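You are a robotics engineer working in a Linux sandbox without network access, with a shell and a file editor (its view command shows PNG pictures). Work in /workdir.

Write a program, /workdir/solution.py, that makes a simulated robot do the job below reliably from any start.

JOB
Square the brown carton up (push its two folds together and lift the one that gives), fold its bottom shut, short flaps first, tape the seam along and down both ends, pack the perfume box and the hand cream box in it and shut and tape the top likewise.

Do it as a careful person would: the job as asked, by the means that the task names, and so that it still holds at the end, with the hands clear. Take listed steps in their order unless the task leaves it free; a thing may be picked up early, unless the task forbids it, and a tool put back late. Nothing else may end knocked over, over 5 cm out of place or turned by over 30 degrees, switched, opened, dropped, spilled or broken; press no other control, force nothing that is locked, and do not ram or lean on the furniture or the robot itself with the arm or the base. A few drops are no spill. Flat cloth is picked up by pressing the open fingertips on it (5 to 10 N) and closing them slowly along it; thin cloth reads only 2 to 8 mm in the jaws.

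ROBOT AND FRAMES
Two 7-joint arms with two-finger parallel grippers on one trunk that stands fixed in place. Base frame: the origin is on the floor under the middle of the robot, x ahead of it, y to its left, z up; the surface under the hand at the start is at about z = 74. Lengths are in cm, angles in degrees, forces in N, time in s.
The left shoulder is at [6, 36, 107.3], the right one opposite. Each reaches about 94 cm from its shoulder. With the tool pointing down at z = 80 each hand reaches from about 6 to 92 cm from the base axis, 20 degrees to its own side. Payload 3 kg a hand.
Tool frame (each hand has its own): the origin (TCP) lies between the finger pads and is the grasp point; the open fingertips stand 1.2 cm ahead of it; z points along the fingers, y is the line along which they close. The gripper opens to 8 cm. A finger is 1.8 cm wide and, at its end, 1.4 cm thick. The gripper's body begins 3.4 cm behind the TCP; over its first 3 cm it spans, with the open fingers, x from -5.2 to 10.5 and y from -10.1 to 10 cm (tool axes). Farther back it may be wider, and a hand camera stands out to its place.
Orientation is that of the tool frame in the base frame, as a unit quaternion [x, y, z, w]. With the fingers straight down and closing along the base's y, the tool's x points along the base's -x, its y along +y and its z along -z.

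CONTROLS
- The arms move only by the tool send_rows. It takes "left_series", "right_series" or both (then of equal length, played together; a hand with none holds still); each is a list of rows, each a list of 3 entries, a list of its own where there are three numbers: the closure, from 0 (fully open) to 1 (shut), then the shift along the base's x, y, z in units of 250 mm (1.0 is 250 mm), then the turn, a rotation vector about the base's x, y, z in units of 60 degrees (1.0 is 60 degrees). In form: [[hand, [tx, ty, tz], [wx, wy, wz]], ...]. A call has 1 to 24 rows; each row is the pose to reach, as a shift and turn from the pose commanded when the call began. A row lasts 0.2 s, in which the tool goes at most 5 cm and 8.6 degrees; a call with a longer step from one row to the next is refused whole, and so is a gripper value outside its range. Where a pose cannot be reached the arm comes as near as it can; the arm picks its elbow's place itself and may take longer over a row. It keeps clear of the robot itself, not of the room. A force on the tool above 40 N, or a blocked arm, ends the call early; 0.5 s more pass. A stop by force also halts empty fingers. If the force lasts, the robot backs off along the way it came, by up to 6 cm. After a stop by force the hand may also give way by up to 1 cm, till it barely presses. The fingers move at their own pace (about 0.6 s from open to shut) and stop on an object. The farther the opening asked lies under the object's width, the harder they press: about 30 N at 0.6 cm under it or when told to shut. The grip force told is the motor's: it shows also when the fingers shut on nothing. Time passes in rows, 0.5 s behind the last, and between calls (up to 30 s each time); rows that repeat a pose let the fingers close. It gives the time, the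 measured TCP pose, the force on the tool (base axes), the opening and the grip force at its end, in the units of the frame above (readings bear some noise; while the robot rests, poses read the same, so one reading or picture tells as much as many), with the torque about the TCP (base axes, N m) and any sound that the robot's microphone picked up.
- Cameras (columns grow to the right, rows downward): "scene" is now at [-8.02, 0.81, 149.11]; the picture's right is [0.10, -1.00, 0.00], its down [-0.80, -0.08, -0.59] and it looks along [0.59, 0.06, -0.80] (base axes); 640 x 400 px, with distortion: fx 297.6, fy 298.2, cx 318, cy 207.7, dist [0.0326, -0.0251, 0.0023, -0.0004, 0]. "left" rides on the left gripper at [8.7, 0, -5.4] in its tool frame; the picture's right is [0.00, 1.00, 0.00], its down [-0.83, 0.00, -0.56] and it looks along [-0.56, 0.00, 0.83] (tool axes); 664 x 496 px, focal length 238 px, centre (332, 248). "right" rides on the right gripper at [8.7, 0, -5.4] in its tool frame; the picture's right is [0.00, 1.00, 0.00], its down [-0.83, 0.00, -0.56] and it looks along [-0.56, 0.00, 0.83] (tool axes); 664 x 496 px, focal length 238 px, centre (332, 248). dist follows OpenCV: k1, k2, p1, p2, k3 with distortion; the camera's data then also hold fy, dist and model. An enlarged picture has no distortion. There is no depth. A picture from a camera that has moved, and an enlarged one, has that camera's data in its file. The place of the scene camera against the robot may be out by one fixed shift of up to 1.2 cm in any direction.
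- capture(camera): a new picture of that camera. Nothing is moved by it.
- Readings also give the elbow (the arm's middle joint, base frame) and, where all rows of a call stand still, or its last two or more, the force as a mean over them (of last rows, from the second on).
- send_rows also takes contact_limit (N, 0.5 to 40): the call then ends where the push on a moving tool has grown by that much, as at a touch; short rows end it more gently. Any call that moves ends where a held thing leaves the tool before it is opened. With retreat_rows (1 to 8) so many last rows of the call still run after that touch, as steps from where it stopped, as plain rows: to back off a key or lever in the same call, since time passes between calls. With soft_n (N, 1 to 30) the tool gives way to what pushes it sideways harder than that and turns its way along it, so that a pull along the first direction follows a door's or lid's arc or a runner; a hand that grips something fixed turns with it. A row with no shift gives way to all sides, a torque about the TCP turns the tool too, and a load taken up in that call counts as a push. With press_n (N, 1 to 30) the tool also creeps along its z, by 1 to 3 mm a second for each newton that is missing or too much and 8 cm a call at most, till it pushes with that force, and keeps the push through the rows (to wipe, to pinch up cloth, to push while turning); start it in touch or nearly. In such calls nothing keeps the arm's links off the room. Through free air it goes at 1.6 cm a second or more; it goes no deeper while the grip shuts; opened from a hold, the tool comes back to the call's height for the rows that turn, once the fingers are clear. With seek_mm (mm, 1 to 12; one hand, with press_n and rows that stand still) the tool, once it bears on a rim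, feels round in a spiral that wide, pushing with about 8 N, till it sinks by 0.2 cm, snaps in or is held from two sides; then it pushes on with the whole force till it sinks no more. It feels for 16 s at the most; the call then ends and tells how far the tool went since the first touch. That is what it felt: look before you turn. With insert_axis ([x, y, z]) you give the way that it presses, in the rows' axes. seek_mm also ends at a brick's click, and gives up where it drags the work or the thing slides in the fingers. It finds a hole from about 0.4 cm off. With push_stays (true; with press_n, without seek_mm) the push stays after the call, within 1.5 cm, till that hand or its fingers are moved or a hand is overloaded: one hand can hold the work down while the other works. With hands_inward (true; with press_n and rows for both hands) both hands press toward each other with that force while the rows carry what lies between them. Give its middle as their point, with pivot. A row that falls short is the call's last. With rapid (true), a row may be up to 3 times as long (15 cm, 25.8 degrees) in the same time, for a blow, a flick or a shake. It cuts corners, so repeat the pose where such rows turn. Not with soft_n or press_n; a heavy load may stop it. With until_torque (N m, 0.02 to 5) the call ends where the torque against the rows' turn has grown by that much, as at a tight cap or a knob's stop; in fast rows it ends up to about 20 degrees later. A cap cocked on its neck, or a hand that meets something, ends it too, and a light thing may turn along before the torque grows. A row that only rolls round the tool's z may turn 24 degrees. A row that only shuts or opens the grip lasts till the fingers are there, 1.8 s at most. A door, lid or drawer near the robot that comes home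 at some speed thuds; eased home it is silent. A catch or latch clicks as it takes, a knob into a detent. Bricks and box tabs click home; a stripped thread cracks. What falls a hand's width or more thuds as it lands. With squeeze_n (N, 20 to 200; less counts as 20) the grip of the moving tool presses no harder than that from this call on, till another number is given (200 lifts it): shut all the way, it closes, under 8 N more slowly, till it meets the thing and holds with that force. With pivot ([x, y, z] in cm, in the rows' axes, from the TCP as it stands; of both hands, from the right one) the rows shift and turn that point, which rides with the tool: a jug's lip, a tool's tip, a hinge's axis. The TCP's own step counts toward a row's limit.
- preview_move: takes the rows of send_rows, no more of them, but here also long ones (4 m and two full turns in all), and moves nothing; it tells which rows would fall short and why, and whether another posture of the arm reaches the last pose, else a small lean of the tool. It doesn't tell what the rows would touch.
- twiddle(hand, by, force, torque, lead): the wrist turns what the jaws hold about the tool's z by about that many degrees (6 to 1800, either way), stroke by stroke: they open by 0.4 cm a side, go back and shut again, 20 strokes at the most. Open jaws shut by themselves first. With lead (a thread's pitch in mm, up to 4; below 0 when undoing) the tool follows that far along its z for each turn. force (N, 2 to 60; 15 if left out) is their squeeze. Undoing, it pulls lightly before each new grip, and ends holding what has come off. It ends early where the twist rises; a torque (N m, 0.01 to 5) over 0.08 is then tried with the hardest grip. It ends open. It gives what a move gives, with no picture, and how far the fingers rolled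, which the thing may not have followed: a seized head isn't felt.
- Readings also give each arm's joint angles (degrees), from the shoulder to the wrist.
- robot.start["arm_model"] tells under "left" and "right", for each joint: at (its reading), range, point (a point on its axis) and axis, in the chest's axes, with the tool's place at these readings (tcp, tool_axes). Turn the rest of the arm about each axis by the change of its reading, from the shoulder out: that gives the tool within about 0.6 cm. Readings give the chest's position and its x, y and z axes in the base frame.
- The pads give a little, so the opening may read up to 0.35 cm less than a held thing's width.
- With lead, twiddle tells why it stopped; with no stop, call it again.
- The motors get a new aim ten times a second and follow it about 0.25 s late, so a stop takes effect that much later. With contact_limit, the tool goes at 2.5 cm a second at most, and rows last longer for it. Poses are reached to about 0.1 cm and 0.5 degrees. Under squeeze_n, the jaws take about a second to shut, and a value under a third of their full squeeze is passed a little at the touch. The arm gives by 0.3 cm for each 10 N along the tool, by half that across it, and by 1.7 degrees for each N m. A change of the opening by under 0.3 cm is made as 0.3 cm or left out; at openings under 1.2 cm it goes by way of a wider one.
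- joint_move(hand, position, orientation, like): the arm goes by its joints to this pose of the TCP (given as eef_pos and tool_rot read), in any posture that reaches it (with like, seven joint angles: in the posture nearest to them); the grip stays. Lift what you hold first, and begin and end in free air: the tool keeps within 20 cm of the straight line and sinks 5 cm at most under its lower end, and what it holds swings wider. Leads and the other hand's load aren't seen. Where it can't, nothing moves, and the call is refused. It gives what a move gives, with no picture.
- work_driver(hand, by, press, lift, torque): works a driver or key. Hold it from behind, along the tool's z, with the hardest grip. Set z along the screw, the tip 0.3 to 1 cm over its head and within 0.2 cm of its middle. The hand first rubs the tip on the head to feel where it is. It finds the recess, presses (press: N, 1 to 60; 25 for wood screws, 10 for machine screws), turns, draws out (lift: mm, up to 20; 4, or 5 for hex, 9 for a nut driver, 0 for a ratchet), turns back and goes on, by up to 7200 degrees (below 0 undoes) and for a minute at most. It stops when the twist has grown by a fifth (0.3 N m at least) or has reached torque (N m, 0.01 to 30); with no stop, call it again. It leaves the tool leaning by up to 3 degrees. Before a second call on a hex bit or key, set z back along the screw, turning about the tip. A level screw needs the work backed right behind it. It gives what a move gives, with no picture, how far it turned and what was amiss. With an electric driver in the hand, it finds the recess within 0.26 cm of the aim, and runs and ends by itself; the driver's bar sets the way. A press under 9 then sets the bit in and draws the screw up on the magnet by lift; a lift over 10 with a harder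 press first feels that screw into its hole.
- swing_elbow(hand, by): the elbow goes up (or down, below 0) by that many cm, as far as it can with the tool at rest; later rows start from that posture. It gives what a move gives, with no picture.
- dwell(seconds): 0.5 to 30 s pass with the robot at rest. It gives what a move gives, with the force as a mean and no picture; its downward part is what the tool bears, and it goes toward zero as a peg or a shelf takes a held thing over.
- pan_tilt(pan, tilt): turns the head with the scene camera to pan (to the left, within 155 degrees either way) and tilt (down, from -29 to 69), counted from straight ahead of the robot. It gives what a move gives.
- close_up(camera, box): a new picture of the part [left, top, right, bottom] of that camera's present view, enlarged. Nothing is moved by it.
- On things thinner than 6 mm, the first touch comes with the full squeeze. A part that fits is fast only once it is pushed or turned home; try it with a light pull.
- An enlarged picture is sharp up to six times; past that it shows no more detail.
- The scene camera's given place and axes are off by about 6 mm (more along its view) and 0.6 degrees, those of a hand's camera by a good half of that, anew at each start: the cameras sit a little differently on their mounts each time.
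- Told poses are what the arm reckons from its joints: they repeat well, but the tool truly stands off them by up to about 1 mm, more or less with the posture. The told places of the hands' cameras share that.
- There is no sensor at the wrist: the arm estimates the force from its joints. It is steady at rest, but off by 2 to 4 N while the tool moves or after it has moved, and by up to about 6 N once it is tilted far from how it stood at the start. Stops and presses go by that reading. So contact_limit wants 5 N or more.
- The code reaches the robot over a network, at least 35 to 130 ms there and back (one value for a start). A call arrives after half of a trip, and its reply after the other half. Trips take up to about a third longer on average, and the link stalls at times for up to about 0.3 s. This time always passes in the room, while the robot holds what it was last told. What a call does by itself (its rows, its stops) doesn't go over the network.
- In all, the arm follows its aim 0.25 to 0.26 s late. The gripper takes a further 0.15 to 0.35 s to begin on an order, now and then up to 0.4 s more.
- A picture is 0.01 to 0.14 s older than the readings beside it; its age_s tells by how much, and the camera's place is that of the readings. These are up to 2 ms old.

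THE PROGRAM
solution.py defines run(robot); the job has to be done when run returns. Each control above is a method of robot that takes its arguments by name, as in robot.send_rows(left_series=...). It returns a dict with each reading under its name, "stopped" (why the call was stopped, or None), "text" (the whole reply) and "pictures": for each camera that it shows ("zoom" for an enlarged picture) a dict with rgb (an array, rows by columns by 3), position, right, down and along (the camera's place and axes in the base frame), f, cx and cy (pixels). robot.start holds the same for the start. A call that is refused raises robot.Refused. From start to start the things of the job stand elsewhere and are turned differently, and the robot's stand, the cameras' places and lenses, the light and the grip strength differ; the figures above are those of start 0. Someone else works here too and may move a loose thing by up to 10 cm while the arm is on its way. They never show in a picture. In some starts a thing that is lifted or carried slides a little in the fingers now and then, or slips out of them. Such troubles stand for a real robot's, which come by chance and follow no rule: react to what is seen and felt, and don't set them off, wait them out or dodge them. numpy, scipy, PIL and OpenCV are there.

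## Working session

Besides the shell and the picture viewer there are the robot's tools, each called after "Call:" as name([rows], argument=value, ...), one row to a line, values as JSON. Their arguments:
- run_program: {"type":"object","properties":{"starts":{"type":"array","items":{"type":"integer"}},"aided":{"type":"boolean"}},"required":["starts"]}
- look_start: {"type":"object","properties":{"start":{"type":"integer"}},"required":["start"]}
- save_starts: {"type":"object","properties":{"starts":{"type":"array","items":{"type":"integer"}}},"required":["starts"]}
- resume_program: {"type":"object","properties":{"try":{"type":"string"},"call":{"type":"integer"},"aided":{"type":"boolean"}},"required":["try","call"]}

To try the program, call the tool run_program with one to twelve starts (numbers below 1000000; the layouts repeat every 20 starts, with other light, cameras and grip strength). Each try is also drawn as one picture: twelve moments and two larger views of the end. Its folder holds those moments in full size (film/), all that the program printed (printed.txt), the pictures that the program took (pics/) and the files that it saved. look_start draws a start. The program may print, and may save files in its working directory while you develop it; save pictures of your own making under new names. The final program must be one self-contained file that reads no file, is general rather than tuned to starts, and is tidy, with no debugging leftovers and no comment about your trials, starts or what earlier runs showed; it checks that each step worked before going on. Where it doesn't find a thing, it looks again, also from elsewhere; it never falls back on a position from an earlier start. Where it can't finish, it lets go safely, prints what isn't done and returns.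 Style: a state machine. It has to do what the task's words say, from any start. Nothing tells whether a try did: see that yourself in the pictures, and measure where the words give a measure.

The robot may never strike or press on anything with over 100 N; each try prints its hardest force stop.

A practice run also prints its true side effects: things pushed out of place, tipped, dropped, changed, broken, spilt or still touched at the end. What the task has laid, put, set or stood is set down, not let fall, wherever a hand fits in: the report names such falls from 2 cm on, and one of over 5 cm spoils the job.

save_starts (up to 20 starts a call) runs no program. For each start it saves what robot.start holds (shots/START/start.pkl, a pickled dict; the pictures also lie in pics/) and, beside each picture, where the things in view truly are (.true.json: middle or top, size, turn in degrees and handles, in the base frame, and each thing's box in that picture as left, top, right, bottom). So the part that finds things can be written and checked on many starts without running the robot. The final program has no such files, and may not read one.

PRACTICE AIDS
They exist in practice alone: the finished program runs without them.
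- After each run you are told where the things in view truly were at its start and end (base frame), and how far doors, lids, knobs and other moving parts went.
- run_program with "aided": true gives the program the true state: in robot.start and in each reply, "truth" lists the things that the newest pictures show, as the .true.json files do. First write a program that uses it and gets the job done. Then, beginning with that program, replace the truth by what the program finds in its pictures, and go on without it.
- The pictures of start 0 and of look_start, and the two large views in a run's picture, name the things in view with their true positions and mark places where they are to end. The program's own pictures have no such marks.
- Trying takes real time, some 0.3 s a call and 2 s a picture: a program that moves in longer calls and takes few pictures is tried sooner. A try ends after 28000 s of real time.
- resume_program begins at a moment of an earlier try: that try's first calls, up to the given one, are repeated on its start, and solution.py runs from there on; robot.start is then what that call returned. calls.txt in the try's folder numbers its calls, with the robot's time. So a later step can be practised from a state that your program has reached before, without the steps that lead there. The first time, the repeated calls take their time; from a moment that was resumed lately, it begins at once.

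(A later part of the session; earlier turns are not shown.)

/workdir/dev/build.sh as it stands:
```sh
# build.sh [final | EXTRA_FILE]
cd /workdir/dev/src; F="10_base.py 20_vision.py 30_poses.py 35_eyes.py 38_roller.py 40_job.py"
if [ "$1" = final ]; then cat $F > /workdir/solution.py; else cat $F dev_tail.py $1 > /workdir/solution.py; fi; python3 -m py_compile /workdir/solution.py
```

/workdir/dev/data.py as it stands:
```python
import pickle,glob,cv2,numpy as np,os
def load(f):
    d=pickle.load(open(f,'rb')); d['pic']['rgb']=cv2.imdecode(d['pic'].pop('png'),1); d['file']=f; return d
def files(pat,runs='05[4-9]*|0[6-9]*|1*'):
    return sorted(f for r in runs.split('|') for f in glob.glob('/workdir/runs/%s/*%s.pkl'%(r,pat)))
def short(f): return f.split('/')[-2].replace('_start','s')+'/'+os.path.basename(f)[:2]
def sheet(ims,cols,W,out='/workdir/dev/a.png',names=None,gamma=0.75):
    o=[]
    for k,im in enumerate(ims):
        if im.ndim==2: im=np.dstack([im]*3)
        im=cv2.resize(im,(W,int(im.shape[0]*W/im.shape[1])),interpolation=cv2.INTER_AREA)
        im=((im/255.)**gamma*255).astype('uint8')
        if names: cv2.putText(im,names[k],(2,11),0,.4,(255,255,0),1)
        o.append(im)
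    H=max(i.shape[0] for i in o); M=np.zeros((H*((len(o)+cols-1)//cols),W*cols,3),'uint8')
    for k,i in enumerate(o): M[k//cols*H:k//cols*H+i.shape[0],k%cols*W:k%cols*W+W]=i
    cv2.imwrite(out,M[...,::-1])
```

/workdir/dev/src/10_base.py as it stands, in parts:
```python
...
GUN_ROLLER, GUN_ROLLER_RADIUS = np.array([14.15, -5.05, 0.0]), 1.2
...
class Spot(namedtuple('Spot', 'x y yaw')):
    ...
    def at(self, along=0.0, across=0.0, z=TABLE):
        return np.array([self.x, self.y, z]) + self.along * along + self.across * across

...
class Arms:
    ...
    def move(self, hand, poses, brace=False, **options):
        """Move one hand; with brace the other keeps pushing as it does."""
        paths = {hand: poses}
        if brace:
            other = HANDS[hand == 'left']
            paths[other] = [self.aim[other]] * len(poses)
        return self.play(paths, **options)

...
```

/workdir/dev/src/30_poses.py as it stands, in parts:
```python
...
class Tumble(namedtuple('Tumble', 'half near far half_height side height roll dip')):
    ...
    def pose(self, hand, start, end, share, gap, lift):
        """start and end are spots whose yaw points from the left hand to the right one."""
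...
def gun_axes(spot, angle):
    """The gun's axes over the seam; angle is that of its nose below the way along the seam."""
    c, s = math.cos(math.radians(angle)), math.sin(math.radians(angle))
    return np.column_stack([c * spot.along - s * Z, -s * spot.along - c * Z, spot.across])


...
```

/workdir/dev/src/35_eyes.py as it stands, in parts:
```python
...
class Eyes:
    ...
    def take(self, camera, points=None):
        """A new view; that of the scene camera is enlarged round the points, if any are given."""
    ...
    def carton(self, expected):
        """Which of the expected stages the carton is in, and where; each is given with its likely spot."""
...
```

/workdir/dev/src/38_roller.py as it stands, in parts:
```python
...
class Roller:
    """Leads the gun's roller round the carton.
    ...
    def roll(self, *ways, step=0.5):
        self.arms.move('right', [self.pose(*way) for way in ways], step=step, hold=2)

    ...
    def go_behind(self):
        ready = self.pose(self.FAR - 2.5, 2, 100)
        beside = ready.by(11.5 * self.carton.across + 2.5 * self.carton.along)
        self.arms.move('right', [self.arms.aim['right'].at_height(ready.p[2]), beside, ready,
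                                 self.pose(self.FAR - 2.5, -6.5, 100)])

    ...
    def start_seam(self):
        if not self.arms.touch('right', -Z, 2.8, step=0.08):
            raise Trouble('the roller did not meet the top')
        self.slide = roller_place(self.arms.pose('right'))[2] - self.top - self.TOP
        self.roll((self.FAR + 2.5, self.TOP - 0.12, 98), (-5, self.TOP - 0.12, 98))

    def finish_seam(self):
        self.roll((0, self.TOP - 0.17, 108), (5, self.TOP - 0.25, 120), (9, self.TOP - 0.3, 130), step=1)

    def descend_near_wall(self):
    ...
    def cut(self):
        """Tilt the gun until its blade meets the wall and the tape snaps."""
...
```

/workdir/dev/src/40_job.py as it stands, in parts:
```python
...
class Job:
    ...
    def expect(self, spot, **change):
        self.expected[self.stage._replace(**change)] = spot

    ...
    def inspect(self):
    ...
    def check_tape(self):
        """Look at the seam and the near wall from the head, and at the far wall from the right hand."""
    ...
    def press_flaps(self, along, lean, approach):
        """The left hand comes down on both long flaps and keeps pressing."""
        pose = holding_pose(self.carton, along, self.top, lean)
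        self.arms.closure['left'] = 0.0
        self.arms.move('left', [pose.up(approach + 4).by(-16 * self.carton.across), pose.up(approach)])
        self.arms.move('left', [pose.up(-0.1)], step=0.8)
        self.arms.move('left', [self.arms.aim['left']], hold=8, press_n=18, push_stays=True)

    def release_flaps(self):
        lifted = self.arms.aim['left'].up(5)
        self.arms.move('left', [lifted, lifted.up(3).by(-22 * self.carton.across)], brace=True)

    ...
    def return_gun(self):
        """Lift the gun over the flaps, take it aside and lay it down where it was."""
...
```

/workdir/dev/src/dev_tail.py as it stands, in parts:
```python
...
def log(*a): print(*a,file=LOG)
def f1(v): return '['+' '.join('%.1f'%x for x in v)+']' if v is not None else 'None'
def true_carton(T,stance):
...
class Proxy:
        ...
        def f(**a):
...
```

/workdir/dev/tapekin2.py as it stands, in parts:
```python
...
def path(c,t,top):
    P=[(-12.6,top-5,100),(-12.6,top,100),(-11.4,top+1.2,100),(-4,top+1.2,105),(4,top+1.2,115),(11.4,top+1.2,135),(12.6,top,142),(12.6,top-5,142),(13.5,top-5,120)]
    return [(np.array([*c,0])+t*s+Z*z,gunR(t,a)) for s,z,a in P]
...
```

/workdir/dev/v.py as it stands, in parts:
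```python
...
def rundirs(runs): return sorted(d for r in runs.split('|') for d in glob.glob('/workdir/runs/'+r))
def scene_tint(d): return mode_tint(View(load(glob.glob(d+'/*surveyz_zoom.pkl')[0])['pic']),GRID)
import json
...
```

```bash
cd /workdir; cut -c1-420 runs/071_start0/log.txt
```

```text
STATE #13 t=16 probe elbows 0 0
   start l [41.8 -14.8 84.1] e[0.0 0.0 0.0] F[-1.1 -0.2 -0.5] w0.00 g24 J[30,34,25,111,-22,40,3] | r [49.8 -33.1 84.1] e[0.0 0.0 0.0] F[-1.1 -0.5 -0.3] w0.00 g23 J[18,9,-14,149,6,22,-114]
[24.81, 20.81, 129.3] [18.89, -33.8, 137.2]
left hand would fall short: row 2 (row 2: the arm would meet the other arm; short by 2.5 cm and 0.0 degrees; another posture of the arm reaches the last pose)
   0 l [41.8 -14.8 83.2] e[-0.0 -0.1 0.1] F[-1.3 0.1 -1.1] w0.00 g23 J[31,35,25,110,-23,39,3] | r [49.8 -33.1 83.0] e[0.0 0.0 -0.0] F[-1.5 0.0 0.5] w0.00 g22 J[18,11,-13,149,7,20,-115]
["left joints allow a turn about the tool's z of: [230.0, -160.0]", "right joints allow a turn about the tool's z of: [50.0, -100.0]"]
   1 l [41.8 -14.8 82.1] e[-0.0 0.0 -0.0] F[-0.2 0.4 -1.2] w0.00 g24 J[31,36,24,110,-23,38,4] | r [49.8 -33.1 82.1] e[0.0 0.0 0.0] F[-1.3 0.6 -0.2] w0.00 g23 J[17,13,-12,149,8,19,-116]
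["left joints allow a turn about the tool's z of: [230.0, -160.0]", "right joints allow a turn about the tool's z of: [20.0, -140.0]"]
   2 l [41.8 -14.8 81.1] e[-0.0 -0.0 0.0] F[-0.4 0.5 0.5] w0.00 g23 J[32,38,24,110,-24,37,4] | r [49.8 -33.0 81.0] e[-0.0 0.1 -0.1] F[-1.4 -0.2 2.3] w0.00 g23 J[17,14,-11,148,10,17,-117]
["left joints allow a turn about the tool's z of: [230.0, -160.0]", "right joints allow a turn about the tool's z of: [10.0, -140.0]"]
   3 l [41.8 -14.8 80.1] e[-0.0 0.0 0.0] F[-1.4 -0.2 0.6] w0.00 g23 J[32,39,23,110,-24,36,4] | r [49.8 -33.1 80.0] e[0.0 0.0 -0.0] F[-1.0 -0.2 2.3] w0.00 g23 J[16,16,-10,148,11,16,-118]
["left joints allow a turn about the tool's z of: [180.0, -20.0]", "right joints allow a turn about the tool's z of: [0.0, -140.0]"]
   4 l [41.7 -14.8 79.2] e[-0.0 -0.0 0.1] F[-0.9 0.2 1.2] w0.00 g23 J[33,40,22,109,-25,36,4] | r [49.8 -33.0 79.0] e[0.0 0.1 -0.0] F[-0.2 0.2 0.9] w0.00 g23 J[15,18,-9,148,12,15,-118]
["left joints allow a turn about the tool's z of: [230.0, -30.0]", "right joints allow a turn about the tool's z of: [0.0, -150.0]"]
   5 l [41.8 -14.8 78.3] e[0.0 0.0 0.2] F[0.6 0.3 0.7] w0.00 g23 J[28,42,27,109,-31,36,8] | r [49.7 -33.0 78.0] e[-0.0 0.1 -0.0] F[-0.2 -0.4 0.8] w0.00 g23 J[14,20,-8,147,12,13,-119]
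["left joints allow a turn about the tool's z of: [40.0, 0.0]", "right joints allow a turn about the tool's z of: [0.0, -150.0]"]
   6 l [41.7 -14.8 77.4] e[-0.0 0.0 0.3] F[-0.2 0.8 0.0] w0.00 g23 J[29,43,26,108,-32,36,9] | r [49.8 -33.1 77.0] e[-0.0 -0.0 -0.0] F[0.7 -1.0 -0.3] w0.00 g23 J[12,22,-6,147,11,12,-118]
["left joints allow a turn about the tool's z of: [230.0, -60.0]", "right joints allow a turn about the tool's z of: [0.0, -150.0]"]
```

View /workdir/dev/a.png

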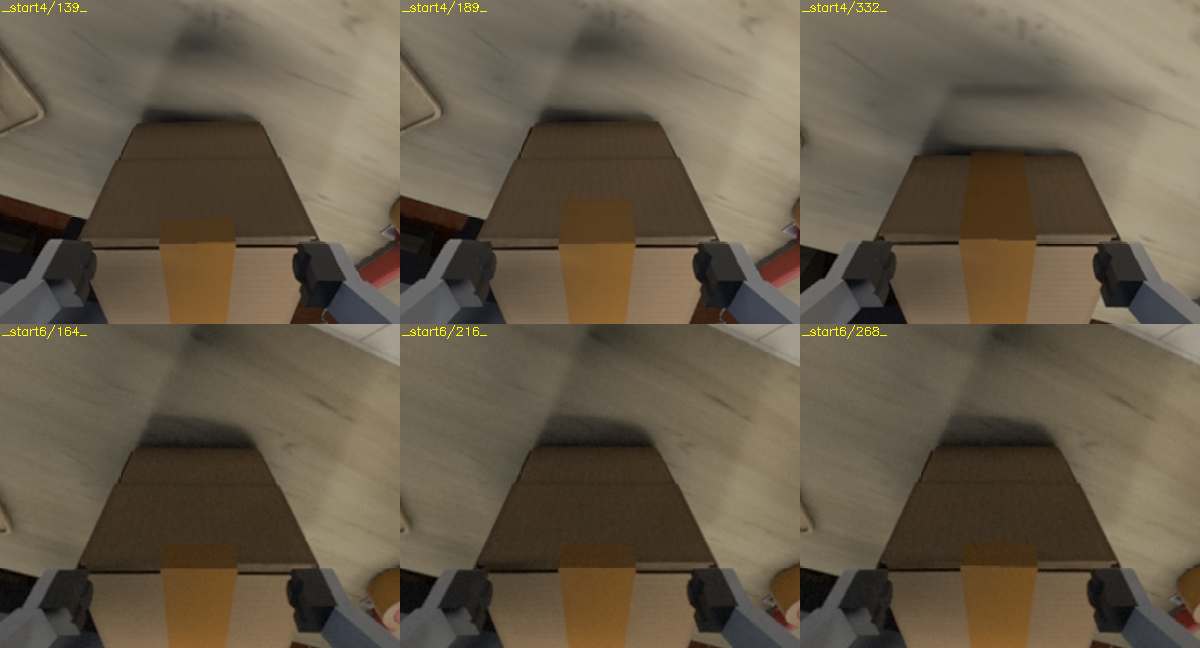

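```bash
cd /workdir; for s in 4 6 0; do echo == $s; grep -E "^    roll|from_hands gun|touch|^    carton \('[bu].*92, [59]0" runs/070_start$s/log.txt | awk '/roll/{n++; if(n>4) next} /carton/{n=0} {print}' | cut -c1-170 | grep -v "touch True left"; done
```

```text
== 4
    carton ('bottom up', 92, 50) [52.6 -13.1 204.5] planned [53.0 -13.0 205.0] err(al 0.04 ac -0.21 yaw -1.4) Kbf=50 Kw=89 fbf=50 lbf=93 rbf=95 rw=91 (0.3s)
    from_hands gun [61.0 -45.4 -3.2] guess [60.9 -45.4 -4.8] err(al 0.30 ac -0.07 yaw 0.8) (0.1s)
    roll [-14.1 -6.5 108.0] lag 0.03 dz 0.03 F[-0.7 5.5 -3.2] w2.18 g22 slide 0.00 0 (0.0s)
    roll [-10.3 -6.5 108.0] lag -0.66 dz 0.13 F[6.7 9.6 -1.9] w2.52 g21 slide 0.00 0 (0.0s)
    roll [-9.0 -1.8 108.0] lag -0.53 dz 0.10 F[3.9 8.1 -3.2] w2.52 g21 slide 0.00 1 (0.0s)
    roll [-10.1 2.8 98.0] lag -0.04 dz 0.01 F[0.0 7.4 -1.8] w2.18 g21 slide 0.00 0 (0.0s)
    touch True right z 110.88 w2.18 (0.0s)
    touch True right z 77.18 w2.18 (0.0s)
    from_hands gun [61.4 -45.5 -3.5] guess [61.0 -45.4 -3.2] err(al 0.07 ac -0.10 yaw 0.5) (0.1s)
    carton ('bottom up', 92, 90) [52.8 -12.9 203.8] planned [52.6 -13.1 205.0] err(al -0.04 ac -0.23 yaw -2.5) Kbf=90 Kw=89 fbf=90 lbf=93 rbf=94 rw=91 (0.4s)
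    from_hands gun [61.4 -45.5 -3.8] guess [61.3 -45.3 -4.0] err(al 0.14 ac -0.13 yaw 0.2) (0.1s)
    roll [-14.1 -6.5 108.0] lag -0.03 dz 0.01 F[1.0 6.4 -4.1] w2.18 g20 slide 0.00 0 (0.0s)
    roll [-10.3 -6.5 108.0] lag -0.72 dz 0.05 F[6.0 8.4 -2.5] w2.48 g21 slide 0.00 0 (0.0s)
    roll [-9.0 -1.8 108.0] lag -0.65 dz 0.03 F[5.3 9.2 -4.3] w2.48 g21 slide 0.00 1 (0.0s)
    roll [-10.1 2.8 98.0] lag -0.06 dz 0.00 F[1.6 5.1 -3.1] w2.18 g21 slide 0.00 0 (0.0s)
    touch True right z 110.99 w2.18 (0.0s)
    touch True right z 77.15 w2.18 (0.0s)
    from_hands gun [62.1 -45.7 -4.0] guess [61.4 -45.5 -3.8] err(al 0.17 ac -0.12 yaw 0.0) (0.1s)
    carton ('bottom up', 92, 90) [52.6 -13.1 204.5] planned [52.8 -12.9 205.0] err(al 0.06 ac -0.29 yaw -1.7) Kbf=90 Ktf=2 Kw=90 fbf=90 lbf=93 rbf=94 rw=90 (0.2s)
    carton ('upright', 92, 50) [52.2 -13.1 205.5] planned [53.0 -13.0 205.0] err(al 0.53 ac -0.28 yaw 0.4) Ktf=49 Kw=90 ftf=48 ltf=95 lw=90 (0.5s)
    from_hands gun [62.3 -45.7 -3.5] guess [62.3 -45.7 -4.8] err(al 0.42 ac -0.09 yaw 0.5) (0.1s)
    roll [-14.1 -6.5 108.0] lag 0.04 dz 0.02 F[0.7 5.1 -2.2] w2.18 g21 slide 0.00 0 (0.0s)
    roll [-10.3 -6.5 108.0] lag -0.70 dz 0.18 F[6.9 9.5 -1.2] w2.59 g21 slide 0.00 0 (0.0s)
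    roll [-9.0 -1.8 108.0] lag -0.75 dz 0.10 F[4.1 8.6 -3.0] w2.55 g21 slide 0.00 1 (0.0s)
    roll [-10.1 2.8 98.0] lag -0.06 dz -0.01 F[0.2 6.3 -2.8] w2.18 g21 slide 0.00 0 (0.0s)
    touch True right z 103.45 w2.18 (0.0s)
    touch True right z 77.03 w2.18 (0.0s)
    from_hands gun [62.7 -45.8 -4.0] guess [62.3 -45.7 -3.5] err(al 0.26 ac -0.13 yaw 0.0) (0.1s)
    carton ('upright', 92, 90) [52.6 -12.9 204.2] planned [52.2 -13.1 205.0] err(al 0.23 ac -0.28 yaw -0.7) Ktf=90 Kw=90 ftf=90 ltf=95 lw=90 (0.3s)
== 6
    carton ('bottom up', 92, 50) [53.2 -12.6 205.0] planned [53.0 -13.0 205.0] err(al 0.30 ac -0.46 yaw -0.1) Kbf=50 Kw=90 fbf=50 lbf=93 rbf=94 rw=90 (0.4s)
    from_hands gun [51.0 -51.4 -3.0] guess [50.9 -51.0 -3.0] err(al 0.21 ac -0.54 yaw 0.0) (0.1s)
    from_hands gun [60.8 -29.7 181.8] guess [61.5 -29.9 180.0] err(al 0.53 ac -0.42 yaw -0.2) (0.1s)
    touch True right z 77.23 w2.20 (0.0s)
    carton ('bottom up', 92, 50) [53.1 -11.9 204.8] planned [53.2 -12.6 205.0] err(al 0.30 ac -0.49 yaw 0.2) Kbf=50 Kw=90 fbf=50 lbf=93 rbf=94 rw=90 (0.4s)
    from_hands gun [51.1 -51.6 -2.5] guess [50.9 -51.4 -3.2] err(al 0.30 ac -0.41 yaw 0.5) (0.1s)
    roll [-14.1 -6.5 108.0] lag -0.01 dz -0.02 F[0.0 0.5 -5.0] w2.20 g20 slide 0.00 0 (0.0s)
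    roll [-10.3 -6.5 108.0] lag -0.77 dz 0.07 F[4.3 4.6 -3.1] w2.52 g20 slide 0.00 0 (0.0s)
    roll [-9.0 -1.8 108.0] lag -0.57 dz 0.03 F[4.3 4.1 -6.2] w2.52 g19 slide 0.00 1 (0.0s)
    roll [-10.1 2.8 98.0] lag -0.07 dz 0.03 F[0.5 1.3 -6.0] w2.20 g20 slide 0.00 0 (0.0s)
    touch True right z 110.93 w2.20 (0.0s)
    touch True right z 77.18 w2.20 (0.0s)
    from_hands gun [51.8 -51.9 -3.0] guess [51.1 -51.6 -2.5] err(al 0.26 ac -0.52 yaw 0.0) (0.1s)
    carton ('bottom up', 92, 90) [53.2 -11.9 203.8] planned [53.1 -11.9 205.0] err(al 0.23 ac -0.51 yaw -1.0) Kbf=91 Kw=90 fbf=90 lbf=94 rbf=94 rw=90 (0.5s)
    from_hands gun [52.0 -51.9 -2.8] guess [52.0 -51.6 -2.5] err(al 0.38 ac -0.44 yaw 0.2) (0.1s)
    roll [-14.1 -6.5 108.0] lag 0.12 dz 0.01 F[-0.8 0.3 -5.0] w2.20 g20 slide 0.00 0 (0.0s)
    roll [-10.3 -6.5 108.0] lag -0.73 dz 0.15 F[4.9 3.9 -3.9] w2.52 g20 slide 0.00 0 (0.0s)
    roll [-9.0 -1.8 108.0] lag -0.60 dz 0.00 F[3.7 2.1 -6.5] w2.52 g20 slide 0.00 1 (0.0s)
    roll [-10.1 2.8 98.0] lag -0.05 dz -0.01 F[-0.7 0.5 -5.4] w2.20 g19 slide 0.00 0 (0.0s)
    touch True right z 110.81 w2.20 (0.0s)
    touch True right z 77.17 w2.20 (0.0s)
    from_hands gun [52.6 -52.2 -2.8] guess [52.0 -51.9 -2.8] err(al 0.30 ac -0.42 yaw 0.2) (0.1s)
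    carton ('bottom up', 92, 90) [53.2 -12.0 204.2] planned [53.2 -11.9 205.0] err(al 0.34 ac -0.48 yaw -0.3) Kbf=91 Kw=90 fbf=90 lbf=94 rbf=94 rw=90 (0.2s)
    from_hands gun [52.6 -52.2 -2.5] guess [52.5 -52.0 -3.0] err(al 0.33 ac -0.39 yaw 0.5) (0.1s)
    roll [-14.1 -6.5 108.0] lag -0.02 dz 0.04 F[-1.5 2.3 -4.4] w2.20 g21 slide 0.00 0 (0.0s)
    roll [-10.3 -6.5 108.0] lag -0.73 dz 0.17 F[5.8 5.4 -5.4] w2.52 g20 slide 0.00 0 (0.0s)
    roll [-9.0 -1.8 108.0] lag -0.62 dz 0.00 F[2.1 2.7 -6.5] w2.52 g20 slide 0.00 1 (0.0s)
    roll [-10.1 2.8 98.0] lag -0.09 dz 0.04 F[-0.8 1.2 -6.0] w2.20 g20 slide 0.00 0 (0.0s)
    touch True right z 110.79 w2.20 (0.0s)
    touch True right z 77.41 w2.20 (0.0s)
    from_hands gun [53.2 -52.7 -2.8] guess [52.6 -52.2 -2.5] err(al 0.20 ac -0.49 yaw 0.2) (0.1s)
    carton ('bottom up', 92, 90) [53.2 -12.0 204.2] planned [53.2 -12.0 205.0] err(al 0.32 ac -0.53 yaw -0.5) Kbf=91 Kw=90 fbf=90 lbf=94 rbf=94 rw=90 (0.2s)
== 0
    carton ('bottom up', 92, 50) [52.9 -13.1 204.5] planned [53.0 -13.0 205.0] err(al -0.01 ac 0.03 yaw 0.3) Kbf=51 Kw=91 fbf=50 lbf=93 rbf=96 rw=89 (0.4s)
    from_hands gun [52.5 -55.4 18.8] guess [52.6 -55.8 18.5] err(al 0.09 ac -0.01 yaw 0.8) (0.1s)
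    roll [-14.1 -6.5 108.0] lag -0.07 dz 0.03 F[0.3 -0.1 -1.5] w2.20 g30 slide 0.00 0 (0.0s)
    roll [-10.3 -6.5 108.0] lag -1.03 dz 0.12 F[9.7 3.7 1.2] w2.44 g30 slide 0.00 0 (0.0s)
    roll [-9.0 -1.8 108.0] lag -0.89 dz 0.09 F[7.2 3.4 -2.4] w2.44 g29 slide 0.00 1 (0.0s)
    roll [-10.1 2.8 98.0] lag -0.09 dz 0.03 F[0.9 -2.6 -0.5] w2.20 g30 slide 0.00 0 (0.0s)
    touch True right z 111.06 w2.20 (0.0s)
    touch True right z 76.96 w2.20 (0.0s)
    from_hands gun [52.7 -55.3 18.2] guess [52.5 -55.4 18.8] err(al -0.00 ac -0.12 yaw 0.2) (0.1s)
    carton ('bottom up', 92, 90) [52.9 -13.1 204.2] planned [52.9 -13.1 205.0] err(al 0.05 ac 0.05 yaw -0.3) Kbf=90 Kw=91 fbf=90 lbf=93 rbf=96 rw=89 (0.4s)
    carton ('upright', 92, 50) [52.4 -13.4 205.5] planned [53.0 -13.0 205.0] err(al 0.28 ac 0.07 yaw -1.6) Ktf=49 Kw=91 ftf=49 lbf=90 ltf=95 lw=89 (0.5s)
    from_hands gun [52.9 -55.3 18.2] guess [52.9 -55.7 17.2] err(al 0.14 ac -0.15 yaw 0.2) (0.1s)
    roll [-14.1 -6.5 108.0] lag -0.02 dz -0.06 F[1.3 0.2 -1.7] w2.20 g30 slide 0.00 0 (0.0s)
    roll [-10.3 -6.5 108.0] lag -0.97 dz 0.09 F[10.2 4.5 -1.1] w2.50 g30 slide 0.00 0 (0.0s)
    roll [-9.0 -1.8 108.0] lag -0.87 dz 0.07 F[7.0 2.9 -1.6] w2.50 g30 slide 0.00 1 (0.0s)
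    roll [-10.1 2.8 98.0] lag -0.10 dz -0.06 F[0.8 -0.7 -1.0] w2.20 g30 slide 0.00 0 (0.0s)
    touch True right z 103.80 w2.20 (0.0s)
    touch True right z 76.89 w2.20 (0.0s)
    from_hands gun [53.3 -55.2 17.8] guess [52.9 -55.3 18.2] err(al -0.00 ac -0.07 yaw 0.8) (0.1s)
    carton ('upright', 92, 90) [52.8 -13.2 205.0] planned [52.4 -13.4 205.0] err(al 0.05 ac -0.02 yaw -2.1) Ktf=90 Kw=91 ftf=90 ltf=95 lw=89 (0.3s)
```

```bash
cd /workdir; cat dev/tape_lab.py | head -60; ls runs/070_start6/*.st | xargs -n1 basename | tr '\n' ' '; python3 - <<'EOF'
import cv2
im=cv2.imread('/workdir/runs/068_start6/film/11_225s.png')[180:250,435:540]
cv2.imwrite('/workdir/dev/a.png',cv2.resize(((im/255.)**.7*255).astype('uint8'),None,fx=7,fy=7,interpolation=cv2.INTER_CUBIC))
EOF
```

```text
class Lab:
    def __init__(s,robot,spot,stance):
        s.robot=robot; s.arms=Arms(robot); s.arms.closure['right']=1.0; s.spot=spot; s.top=TABLE+MIDDLE_HEIGHT[stance]+SHUT_END; s.far=-HALF_LENGTH-1.2; s.near=-s.far
    def roller(s):
        q=roller_place(s.arms.pose('right'))-s.spot.at(z=s.top); return q@s.spot.along,q[2]
    def go(s,*ways,step=0.5,hold=2):
        arms,spot=s.arms,s.spot; arms.sounds=''; arms.move('right',[roller_pose(spot,al,s.top+h,a) for al,h,a in ways],step=step,hold=hold)
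        al,h,a=ways[-1]; q=s.roller(); r=arms.reply
        print('%.1f %.1f a%d d %.2f %.2f F %.1f %.1f w %.2f %s'%(al,h,a,al-q[0],q[1]-h,arms.force('right')@spot.along,arms.force('right')[2],arms.opening('right'),arms.sounds.replace('heard: ','')))
        return arms.sounds
    def press(s,along,lean,approach):
        pose=holding_pose(s.spot,along,s.top,lean); a=s.arms; a.closure['left']=0.0
        a.move('left',[pose.up(approach+4).by(-16*s.spot.across),pose.up(approach)]); a.move('left',[pose.up(-.1)],step=.8); a.move('left',[a.aim['left']],hold=8,press_n=18,push_stays=True)
    def release(s):
        l=s.arms.aim['left'].up(5); s.arms.move('left',[l,l.up(3).by(-22*s.spot.across)],brace=True)
    def seam(s,start,a0=98):
        s.arms.sounds=''; s.arms.touch('right',-Z,1.8); s.level=level=s.roller()[1]; print('level %.2f'%level,s.arms.sounds)
        s.go((start,level-.12,a0),(-5,level-.12,98)); s.release(); s.go((0,level-.17,108),(5,level-.25,120),(9,level-.3,130),step=1); s.press(-6,0,5)
    def look(s):
        a,spot,top=s.arms,s.spot,s.top; a.move('right',[roller_pose(spot,s.near+4,top-5.5,125)],step=1); s.release()
        away=roller_pose(spot,16,top+2,100); a.move('right',[away,away.by(20*spot.across-6*spot.along)])
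        a.move('left',[Pose(spot.at(-15.9,-8,top+14),tool(spot.yaw-150)),Pose(spot.at(-15.9,0,top+5),tool(spot.yaw-180))])
        print('later',a.sounds,a.opening('right'))
        A=s.robot.capture(camera='left')['pictures']['left']['rgb']; a.park("left"); c=View(s.robot.capture(camera="scene")["pictures"]["scene"]).pixels(spot.at(6,0,top-3))[0]; B=s.robot.close_up(camera='scene',box=[int(v) for v in np.r_[c-[50,43],c+[50,43]]])['pictures']['zoom']['rgb']
        im=np.hstack([cv2.resize(A[150:400,180:480],(360,300)),cv2.resize(B,(350,300))]); cv2.imwrite('res.png',((im[...,::-1]/255.)**.6*255).astype('uint8'))
S110_fetch_gun.st S111_inspect.st S115_take_gun.st S121_tape.st S13_place_flat.st S151_return_gun.st S157_inspect.st S166_take_gun.st S172_tape.st S18_recover.st S203_return_gun.st S209_inspect.st S218_take_gun.st S224_tape.st S22_inspect.st S255_return_gun.st S261_inspect.st S26_place_flat.st S270_give_up.st S270_take_gun.st S274_report.st S35_place_flat.st S35_square.st S50_inspect.st S54_check_walls.st S54_stand_up.st S64_fold_short_flaps.st S69_inspect.st S73_check_short_flaps.st S73_fold_long_flaps.st S80_inspect.st S84_take_gun.st S90_tape.st S91_recover.st S95_fetch_gun.st 
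```

View /workdir/dev/a.png

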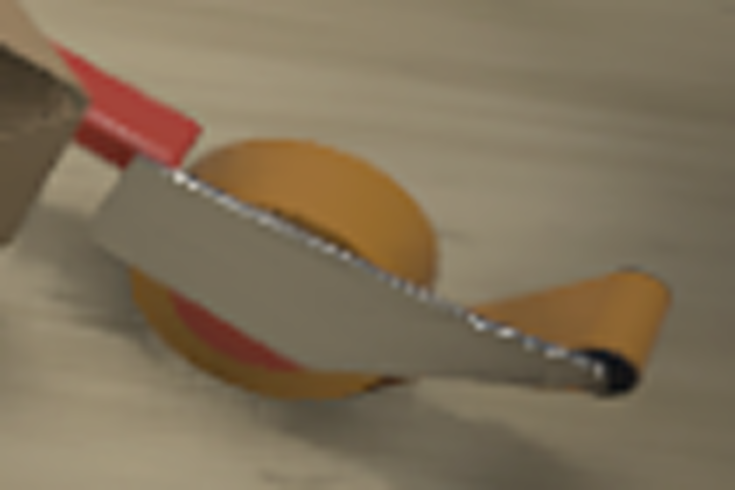

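```bash
cd /workdir; python3 - <<'EOF'
import sys; sys.path.insert(0,'/workdir/dev')
from data import *
fs=[sorted(glob.glob('/workdir/runs/%s/*check_tape_right.pkl'%r))[0] for r in ('070_start0','070_start2','070_start3','070_start5','065_start1')]
sheet([load(f)['pic']['rgb'][180:380,210:460] for f in fs],5,240,names=[f[-34:-20] for f in fs])
EOF
cat > /tmp/x1.py <<'EOF'
STOP=True
RESUME='/workdir/runs/070_start6/S121_tape.st'
def prepare(job,state):
    a=job.arms; px=a.robot
    def probe():
        r=Roller(a,job.carton,job.top); far=r.FAR
        def where():
            job.eyes.take('scene',np.array([job.carton.at(-12,0,job.top+10),job.carton.at(0,0,74)])); t=px.T.get('red tape gun'); c=true_carton(px.T,'bottom up')
            if not t: return log('      unseen')
            C,H=np.array(t['centre']),np.array(t['handles'][0]); v=C-H; ang=math.degrees(math.atan2(-v[2],v@job.carton.along))+10.4
            q=C+gun_axes(job.carton,ang)@GUN_ROLLER-(c or job.carton).at(z=job.top)
            log('      nose %.0f roller gap %.2f height %.2f'%(ang,far-q@job.carton.along,q[2]),f1(c))
        r.go_behind(); job.press_flaps(7.5,12,7)
        for way in [(far-1.5,-6.5,108),(far+0.8,-6.5,108),(far+2.3,-6.5,108),(far+2.6,-5.5,108),(far+2.9,-4.5,108),(far+3.2,-3.5,108),(far+3.6,-1.8,108)]:
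            r.roll(way); where()
        px.pan_tilt(pan=150,tilt=-20)
    return probe
EOF
bash dev/build.sh /tmp/x1.py; grep -n "^12[0-9] \|^13[0-2] " runs/070_start6/calls.txt | head -3
```

```text
120:120 253.4 s send_rows
121:121 258.3 s send_rows
122:122 262.7 s send_rows
```

Call:
resume_program(try="070_start6", call=121, aided=true)

```text
start 6: the program ran to its end; ended at 286 s after 19 calls; force stops 1, the hardest at 40 N; side effects: parcel back bottom is still touched; parcel front bottom is still touched; parcel gun is still touched; picture: runs/072_start6/film.png
truly, at the start (base frame, cm): brown carton middle [46.7, -8.9, 74.2], turned -107.0 degrees; perfume box middle [54.6, 26.5, 76.4], turned 114.0 degrees; brown carton inside top [42.6, -7.6, 81.8], turned -107.0 degrees; hand cream box middle [43.8, 21.3, 76.2], turned 119.0 degrees; brown carton back top flap middle [50.5, -25.7, 75.1], turned to 0.0 degrees (shut 90.0, open 0.0); brown carton back wall middle [42.3, -23.2, 75.1], turned to 178.0 degrees (shut 90.0, open 0.0); brown carton front top flap middle [54.9, -11.4, 74.2], turned to 0.0 degrees (shut 90.0, open 0.0); brown carton left top flap middle [55.6, -7.9, 74.8], turned to 0.0 degrees (shut 90.0, open 0.0); wooden tray middle [49.2, 23.9, 74.6], turned -154.0 degrees; brown carton left wall middle [47.7, -5.5, 74.8], turned to 2.0 degrees (shut 90.0, open 0.0); brown carton back bottom flap middle [34.0, -20.6, 75.1], turned to 0.0 degrees (shut 90.0, open 0.0); brown carton front bottom flap middle [38.4, -6.3, 74.2], turned to 0.0 degrees (shut 90.0, open 0.0); brown carton left bottom flap middle [39.8, -3.1, 74.8], turned to 0.0 degrees (shut 90.0, open 0.0); red tape gun middle [50.8, -50.8,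 76.9], turned -3.0 degrees; carton leaflet middle [90.5, -25.0, 87.3], turned -84.0 degrees
truly, at the end (base frame, cm): brown carton middle [50.4, -5.3, 86.4], turned -155.0 degrees; perfume box middle [54.6, 26.5, 76.4], turned 114.0 degrees; hand cream box middle [43.8, 21.3, 76.2], turned 119.0 degrees; brown carton right bottom flap middle [47.0, -15.4, 90.5], turned to 94.3 degrees (shut 90.0, open 0.0); red tape gun middle [62.4, -7.6, 105.3], turned 26.0 degrees; brown carton right wall middle [43.5, -17.0, 86.4], turned to 89.5 degrees (shut 90.0, open 0.0); brown carton front bottom flap middle [52.0, -8.8, 91.2], turned to 90.5 degrees (shut 90.0, open 0.0); brown carton back bottom flap middle [55.2, -15.8, 91.2], turned to 90.5 degrees (shut 90.0, open 0.0); brown carton back wall middle [56.8, -19.3, 86.4], turned to 90.5 degrees (shut 90.0, open 0.0); brown carton right top flap middle [43.5, -17.0, 78.2], turned to 0.0 degrees (shut 90.0, open 0.0); brown carton left bottom flap middle [60.3, -9.2, 90.6], turned to 92.9 degrees (shut 90.0, open 0.0); brown carton front top flap middle [50.4, -5.3, 77.8], turned to 0.2 degrees (shut 90.0, open 0.0); brown carton back top flap middle [56.8, -19.2, 77.8], turned to 1.2 degrees (shut 90.0, open 0.0); brown carton left wall middle [63.8, -7.6, 86.4], turned to 89.5 degrees (shut 90.0, open 0.0); brown carton left top flap middle [63.8, -7.6, 78.2], turned to 0.0 degrees (shut 90.0, open 0.0); carton leaflet middle [90.5, -25.0, 87.3], turned -84.0 degrees
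truly, parts that move: brown carton back top flap turns from 90 (shut) to 0 (open) degrees: 0 at the start, 0 to 1.3 on the way, 1.2 at the end; brown carton back wall turns from 90 (shut) to 0 (open) degrees: 178 at the start, 45 to 178 on the way, 90.5 at the end; brown carton front top flap turns from 90 (shut) to 0 (open) degrees: 0 at the start, 0 to 0.7 on the way, 0.2 at the end; brown carton left top flap turns from 90 (shut) to 0 (open) degrees: 0 at the start, 0 to 0 on the way, 0 at the end; brown carton left wall turns from 90 (shut) to 0 (open) degrees: 2 at the start, 2 to 135 on the way, 89.5 at the end; brown carton back bottom flap turns from 90 (shut) to 0 (open) degrees: 0 at the start, 0 to 90.6 on the way, 90.5 at the end; brown carton front bottom flap turns from 90 (shut) to 0 (open) degrees: 0 at the start, 0 to 90.6 on the way, 90.5 at the end; brown carton left bottom flap turns from 90 (shut) to 0 (open) degrees: 0 at the start, 0 to 155.1 on the way, 92.9 at the end
```

```bash
cd /workdir; cut -c1-200 runs/072_start6/log.txt
```

```text
STATE #121 t=258 probe elbows 0 0
    roll [-14.1 -6.5 108.0] lag -0.11 dz 0.00 F[-0.7 0.2 -4.2] w2.20 g20 slide 0.00 0 (0.0s)
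      nose 129 roller gap 6.87 height -5.29 [53.6 -12.3 -155.2]
    roll [-11.8 -6.5 108.0] lag -0.67 dz 0.08 F[5.0 2.5 -5.7] w2.30 g20 slide 0.00 0 (0.0s)
      nose 135 roller gap 6.32 height -4.44 [53.6 -12.3 -155.2]
    roll [-10.3 -6.5 108.0] lag -0.82 dz 0.11 F[5.3 4.2 -4.4] w2.52 g20 slide 0.00 0 (0.0s)
      nose 141 roller gap 6.52 height -3.53 [53.6 -12.3 -155.2]
    roll [-10.0 -5.5 108.0] lag -0.66 dz 0.07 F[4.7 2.8 -4.3] w2.52 g20 slide 0.00 0 (0.0s)
      nose 141 roller gap 6.16 height -2.51 [53.6 -12.3 -155.2]
    roll [-9.7 -4.5 108.0] lag -0.60 dz 0.03 F[3.3 2.4 -4.6] w2.52 g20 slide 0.00 0 (0.0s)
      nose 140 roller gap 5.67 height -1.69 [53.6 -12.3 -155.2]
    roll [-9.4 -3.5 108.0] lag -0.47 dz -0.03 F[1.9 3.1 -6.3] w2.52 g20 slide 0.00 0 (0.0s)
      nose 140 roller gap 5.49 height -0.66 [53.6 -12.3 -155.2]
    roll [-9.0 -1.8 108.0] lag -0.63 dz -0.01 F[2.8 2.0 -4.8] w2.52 g20 slide 0.00 1 (0.0s)
      nose 140 roller gap 5.04 height 1.04 [53.6 -12.3 -155.2]
```

View /workdir/dev/a.png

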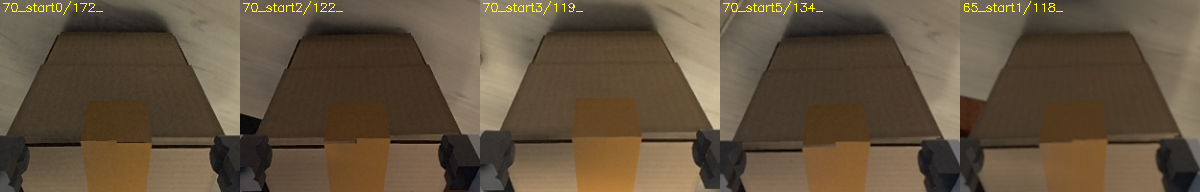

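```bash
cd /workdir
cat > /tmp/x1.py <<'EOF'
STOP=True
RESUME='/workdir/runs/070_start6/S121_tape.st'
def prepare(job,state):
    a=job.arms; px=a.robot
    def probe():
        r=Roller(a,job.carton,job.top); far=r.FAR
        def where():
            job.eyes.take('scene',np.array([job.carton.at(-12,0,job.top+10),job.carton.at(0,0,74)])); t=px.T.get('red tape gun'); c=true_carton(px.T,'bottom up')
            if not t: return log('      unseen')
            C,H=np.array(t['centre']),np.array(t['handles'][0]); v=C-H; ang=math.degrees(math.atan2(-v[2],v@job.carton.along))-10.4
            q=C+gun_axes(job.carton,ang)@GUN_ROLLER-(c or job.carton).at(z=job.top)
            log('      nose %.0f roller gap %.2f height %.2f'%(ang,far-q@job.carton.along,q[2]),f1(c))
        r.go_behind(); job.press_flaps(7.5,12,7)
        for way in [(far-1,-6,94),(far+0.6,-6,86),(far+1.5,-6,86),(far+2,-5,86),(far+2.5,-4,86),(far+3,-3,86),(far+3.5,-1.8,86),(far+2.2,-0.5,90),(far+1.3,1,94),(far+1,2.8,98),(far+2.5,2.8,98)]:
            r.roll(way); where()
        r.start_seam(); job.release_flaps(); r.finish_seam(); job.press_flaps(-6,0,5); r.descend_near_wall(); r.cut(); job.release_flaps()
        a.move('right',[r.pose(16,2,100)]); job.expect(job.carton,long=90); job.return_gun(); job.inspect(); job.check_tape()
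        px.pan_tilt(pan=150,tilt=-20)
    return probe
EOF
bash dev/build.sh /tmp/x1.py
cat > dev/tails.py <<'EOF'
import sys; sys.path.insert(0,'/workdir/dev')
from data import *
ims=[];names=[]
for r in sys.argv[1:]:
  for d in sorted(glob.glob('/workdir/runs/'+r)):
    al=sorted(glob.glob(d+'/*.pkl'))
    for i,f in enumerate(al):
        if f.endswith('right.pkl') and ('check_tape' in f or 'probe' in f and i==len(al)-1):
            z=[g for g in al[:i] if g.endswith('zoom.pkl')][-1]; im=load(z)['pic']['rgb']; h,w=im.shape[:2]; k=min(h,w)*0.33
            ims+=[cv2.resize(im[int(h/2-k*.8):int(h/2+k*1.0),int(w/2-k):int(w/2+k)],(200,180)),cv2.resize(load(f)['pic']['rgb'][190:390,225:445],(200,180))]; names+=[d[-11:].replace('start','')+' '+os.path.basename(f)[:3],'']
sheet(ims,min(len(ims),8),150 if len(ims)>4 else 250,names=names,gamma=.65)
EOF
```

```text
(no output)
```

Call:
resume_program(try="070_start6", call=121, aided=true)

```text
start 6: the program ran to its end; ended at 350 s after 50 calls; force stops 0; side effects: none; picture: runs/073_start6/film.png
truly, at the start (base frame, cm): brown carton middle [46.7, -8.9, 74.2], turned -107.0 degrees; perfume box middle [54.6, 26.5, 76.4], turned 114.0 degrees; brown carton inside top [42.6, -7.6, 81.8], turned -107.0 degrees; hand cream box middle [43.8, 21.3, 76.2], turned 119.0 degrees; brown carton back top flap middle [50.5, -25.7, 75.1], turned to 0.0 degrees (shut 90.0, open 0.0); brown carton back wall middle [42.3, -23.2, 75.1], turned to 178.0 degrees (shut 90.0, open 0.0); brown carton front top flap middle [54.9, -11.4, 74.2], turned to 0.0 degrees (shut 90.0, open 0.0); brown carton left top flap middle [55.6, -7.9, 74.8], turned to 0.0 degrees (shut 90.0, open 0.0); wooden tray middle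 [49.2, 23.9, 74.6], turned -154.0 degrees; brown carton left wall middle [47.7, -5.5, 74.8], turned to 2.0 degrees (shut 90.0, open 0.0); brown carton back bottom flap middle [34.0, -20.6, 75.1], turned to 0.0 degrees (shut 90.0, open 0.0); brown carton front bottom flap middle [38.4, -6.3, 74.2], turned to 0.0 degrees (shut 90.0, open 0.0); brown carton left bottom flap middle [39.8, -3.1, 74.8], turned to 0.0 degrees (shut 90.0, open 0.0); red tape gun middle [50.8, -50.8, 76.9], turned -3.0 degrees; carton leaflet middle [90.5, -25.0, 87.3], turned -84.0 degrees
truly, at the end (base frame, cm): brown carton middle [50.4, -5.2, 86.4], turned -155.0 degrees; perfume box middle [54.6, 26.5, 76.4], turned 114.0 degrees; brown carton inside top [53.7, -12.2, 90.6], turned -155.0 degrees; hand cream box middle [43.8, 21.3, 76.2], turned 119.0 degrees; brown carton front bottom flap middle [52.1, -8.7, 91.2], turned to 90.5 degrees (shut 90.0, open 0.0); red tape gun middle [48.5, -51.7, 82.7], turned -141.0 degrees; brown carton left wall middle [63.8, -7.5, 86.4], turned to 89.5 degrees (shut 90.0, open 0.0); brown carton front top flap middle [50.5, -5.3, 77.8], turned to 0.6 degrees (shut 90.0, open 0.0); brown carton right bottom flap middle [47.0, -15.4, 90.5], turned to 94.2 degrees (shut 90.0, open 0.0); brown carton back bottom flap middle [55.3, -15.8, 91.2], turned to 90.5 degrees (shut 90.0, open 0.0); wooden tray middle [49.2, 23.9, 74.6], turned -154.0 degrees; brown carton right wall middle [43.5, -17.0, 86.4], turned to 89.5 degrees (shut 90.0, open 0.0); brown carton left top flap middle [63.8, -7.5, 78.2], turned to 0.0 degrees (shut 90.0, open 0.0); brown carton back wall middle [56.9, -19.2, 86.4], turned to 90.5 degrees (shut 90.0, open 0.0); brown carton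 right top flap middle [43.5, -17.0, 78.2], turned to 0.0 degrees (shut 90.0, open 0.0); brown carton back top flap middle [56.9, -19.2, 77.8], turned to 0.9 degrees (shut 90.0, open 0.0)
truly, parts that move: brown carton back top flap turns from 90 (shut) to 0 (open) degrees: 0 at the start, 0 to 0.9 on the way, 0.9 at the end; brown carton back wall turns from 90 (shut) to 0 (open) degrees: 178 at the start, 90.4 to 178 on the way, 90.5 at the end; brown carton front top flap turns from 90 (shut) to 0 (open) degrees: 0 at the start, -0.8 to 0.8 on the way, 0.6 at the end; brown carton left top flap turns from 90 (shut) to 0 (open) degrees: 0 at the start, 0 to 0 on the way, 0 at the end; brown carton left wall turns from 90 (shut) to 0 (open) degrees: 2 at the start, 2 to 89.6 on the way, 89.5 at the end; brown carton back bottom flap turns from 90 (shut) to 0 (open) degrees: 0 at the start, 0 to 90.6 on the way, 90.5 at the end; brown carton front bottom flap turns from 90 (shut) to 0 (open) degrees: 0 at the start, 0 to 90.5 on the way, 90.5 at the end; brown carton left bottom flap turns from 90 (shut) to 0 (open) degrees: 0 at the start, 0 to 93.2 on the way, 93.2 at the end
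probe: stopped in row 13 (right hand): the held thing left the tool; the commanded pose is now the measured one
```

```bash
cd /workdir; cut -c1-130 runs/073_start6/log.txt; python3 dev/tails.py '073*'
```

```text
STATE #121 t=258 probe elbows 0 0
    roll [-13.6 -6.0 94.0] lag -0.03 dz -0.07 F[-0.2 0.0 -5.1] w2.20 g20 slide 0.00 0 (0.0s)
      nose 95 roller gap 1.00 height -5.85 [53.6 -12.3 -155.2]
    roll [-12.0 -6.0 86.0] lag -0.40 dz 0.00 F[2.2 1.4 -5.7] w2.23 g20 slide 0.00 0 (0.0s)
      nose 88 roller gap 0.06 height -5.94 [53.6 -12.3 -155.2]
    roll [-11.1 -6.0 86.0] lag -0.53 dz 0.08 F[2.3 3.6 -4.6] w2.30 g20 slide 0.00 0 (0.0s)
      nose 91 roller gap 0.07 height -6.08 [53.6 -12.3 -155.2]
    roll [-10.6 -5.0 86.0] lag -0.51 dz -0.03 F[3.0 3.3 -6.3] w2.34 g20 slide 0.00 0 (0.0s)
      nose 93 roller gap 0.08 height -5.33 [53.6 -12.3 -155.2]
    roll [-10.1 -4.0 86.0] lag -0.52 dz 0.02 F[3.6 3.8 -6.2] w2.41 g20 slide 0.00 1 (0.0s)
      nose 94 roller gap 0.04 height -4.34 [53.6 -12.3 -155.2]
    roll [-9.6 -3.0 86.0] lag -0.61 dz 0.02 F[2.5 3.3 -5.4] w2.45 g20 slide 0.00 1 (0.0s)
      nose 96 roller gap 0.01 height -3.42 [53.6 -12.3 -155.2]
    roll [-9.1 -1.8 86.0] lag -0.53 dz 0.04 F[3.7 3.5 -4.6] w2.52 g21 slide 0.00 0 (0.0s)
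      nose 97 roller gap -0.02 height -2.22 [53.6 -12.3 -155.2]
    roll [-10.4 -0.5 90.0] lag -0.24 dz 0.01 F[1.7 1.8 -6.9] w2.41 g20 slide 0.00 0 (0.0s)
      nose 97 roller gap 0.03 height -0.72 [53.6 -12.3 -155.2]
    roll [-11.3 1.0 94.0] lag -0.22 dz 0.02 F[1.8 1.3 -4.9] w2.20 g20 slide 0.00 0 (0.0s)
      nose 95 roller gap -1.17 height 0.93 [53.6 -12.3 -155.2]
    roll [-11.6 2.8 98.0] lag 0.06 dz -0.02 F[-0.8 1.0 -6.2] w2.20 g20 slide 0.00 0 (0.0s)
      nose 98 roller gap -1.05 height 2.72 [53.6 -12.3 -155.2]
    roll [-10.1 2.8 98.0] lag 0.13 dz -0.02 F[-0.8 1.9 -5.8] w2.20 g20 slide 0.00 0 (0.0s)
      nose 98 roller gap -2.61 height 2.72 [53.6 -12.3 -155.2]
    touch True right z 110.87 w2.20 (0.0s)
    roll [-5.0 1.1 98.0] lag -0.09 dz 0.13 F[0.5 2.1 3.5] w2.20 g20 slide 0.07 2 (0.0s)
    roll [9.0 0.9 130.0] lag -0.21 dz 0.09 F[-1.7 1.7 0.6] w2.20 g19 slide 0.07 0 (0.0s)
    roll [14.1 -1.7 158.0] lag 0.07 dz -0.12 F[-0.3 1.0 -5.0] w2.20 g20 slide 0.07 0 (0.0s)
    roll [13.1 -1.7 158.0] lag 0.10 dz -0.10 F[-2.6 0.6 -5.8] w2.20 g20 slide 0.07 0 (0.0s)
    roll [12.8 -1.7 158.0] lag 0.06 dz -0.09 F[-2.2 0.5 -5.9] w2.20 g20 slide 0.07 0 (0.0s)
    roll [12.6 -1.7 158.0] lag 0.09 dz -0.07 F[-0.7 0.3 -4.9] w2.20 g20 slide 0.07 0 (0.0s)
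    roll [12.3 -1.7 158.0] lag 0.16 dz -0.15 F[-1.6 -0.1 -4.7] w2.20 g20 slide 0.07 0 (0.0s)
    roll [12.1 -1.7 158.0] lag 0.30 dz -0.02 F[-6.9 -2.3 -3.2] w2.20 g20 slide 0.07 1 (0.0s)
    roll [11.8 -1.7 158.0] lag 0.34 dz -0.06 F[-5.7 -2.7 -3.0] w2.23 g20 slide 0.07 1 (0.0s)
    roll [11.5 -5.5 158.0] lag 0.27 dz -0.08 F[-5.9 0.8 -4.0] w2.30 g20 slide 0.07 1 (0.0s)
    roll [11.1 -5.5 146.0] lag 0.22 dz -0.10 F[-0.9 0.0 -6.9] w2.34 g21 slide 0.07 0 (0.0s)
    roll [11.0 -5.5 139.0] lag 0.20 dz -0.09 F[-2.1 -0.4 -6.0] w2.38 g20 slide 0.07 0 (0.0s)
   #167 send_rows ['heard: snap'] None
    roll [10.9 -5.5 134.0] lag 0.30 dz -0.09 F[-6.8 -1.6 -3.4] w2.38 g20 slide 0.07 0 (0.0s)
    roll [16.6 -5.5 125.0] lag 0.04 dz -0.14 F[-0.2 3.0 -5.4] w2.38 g19 slide 0.07 0 (0.0s)
   #171 send_rows ['heard: thud'] stopped in row 13 (right hand): the held thing left the tool; the commanded pose is now the meas
   TROUBLE l [49.2 10.6 99.4] e[0.0 0.0 0.0] F[-1.5 -0.5 -0.2] w7.96 g0 J[0,-3,31,134,2,49,29] | r [47.2 -52.9 102.3] e[0.0 0.0 0.
time: 350.1
left_eef_pos: [49.19, 10.61, 99.44]
left_tool_rot: [0.001, 1.0, -0.001, 0.001]
left_wrist_force: [-1.5, -0.5, -0.2]
left_ft_torque: [0.0, -0.27, 0.05]
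left_grip_width: 7.96
left_gripper_force: 0.1
left_joint angles: [-0.3, -2.7, 30.7, 133.6, 2.0, 48.7, 28.9]
left_elbow: [11.6, 31.8, 139.2]
right_eef_pos: [47.25, -52.93, 102.31]
right_tool_rot: [0.543, 0.539, 0.455, -0.456]
right_wrist_Traceback (most recent call last):
  File "/workdir/dev/tails.py", line 11, in <module>
    sheet(ims,min(len(ims),8),150 if len(ims)>4 else 250,names=names,gamma=.65)
    ~~~~~^^^^^^^^^^^^^^^^^^^^^^^^^^^^^^^^^^^^^^^^^^^^^^^^^^^^^^^^^^^^^^^^^^^^^^
  File "/workdir/dev/data.py", line 15, in sheet
    H=max(i.shape[0] for i in o); M=np.zeros((H*((len(o)+cols-1)//cols),W*cols,3),'uint8')
ValueError: max() iterable argument is empty
```

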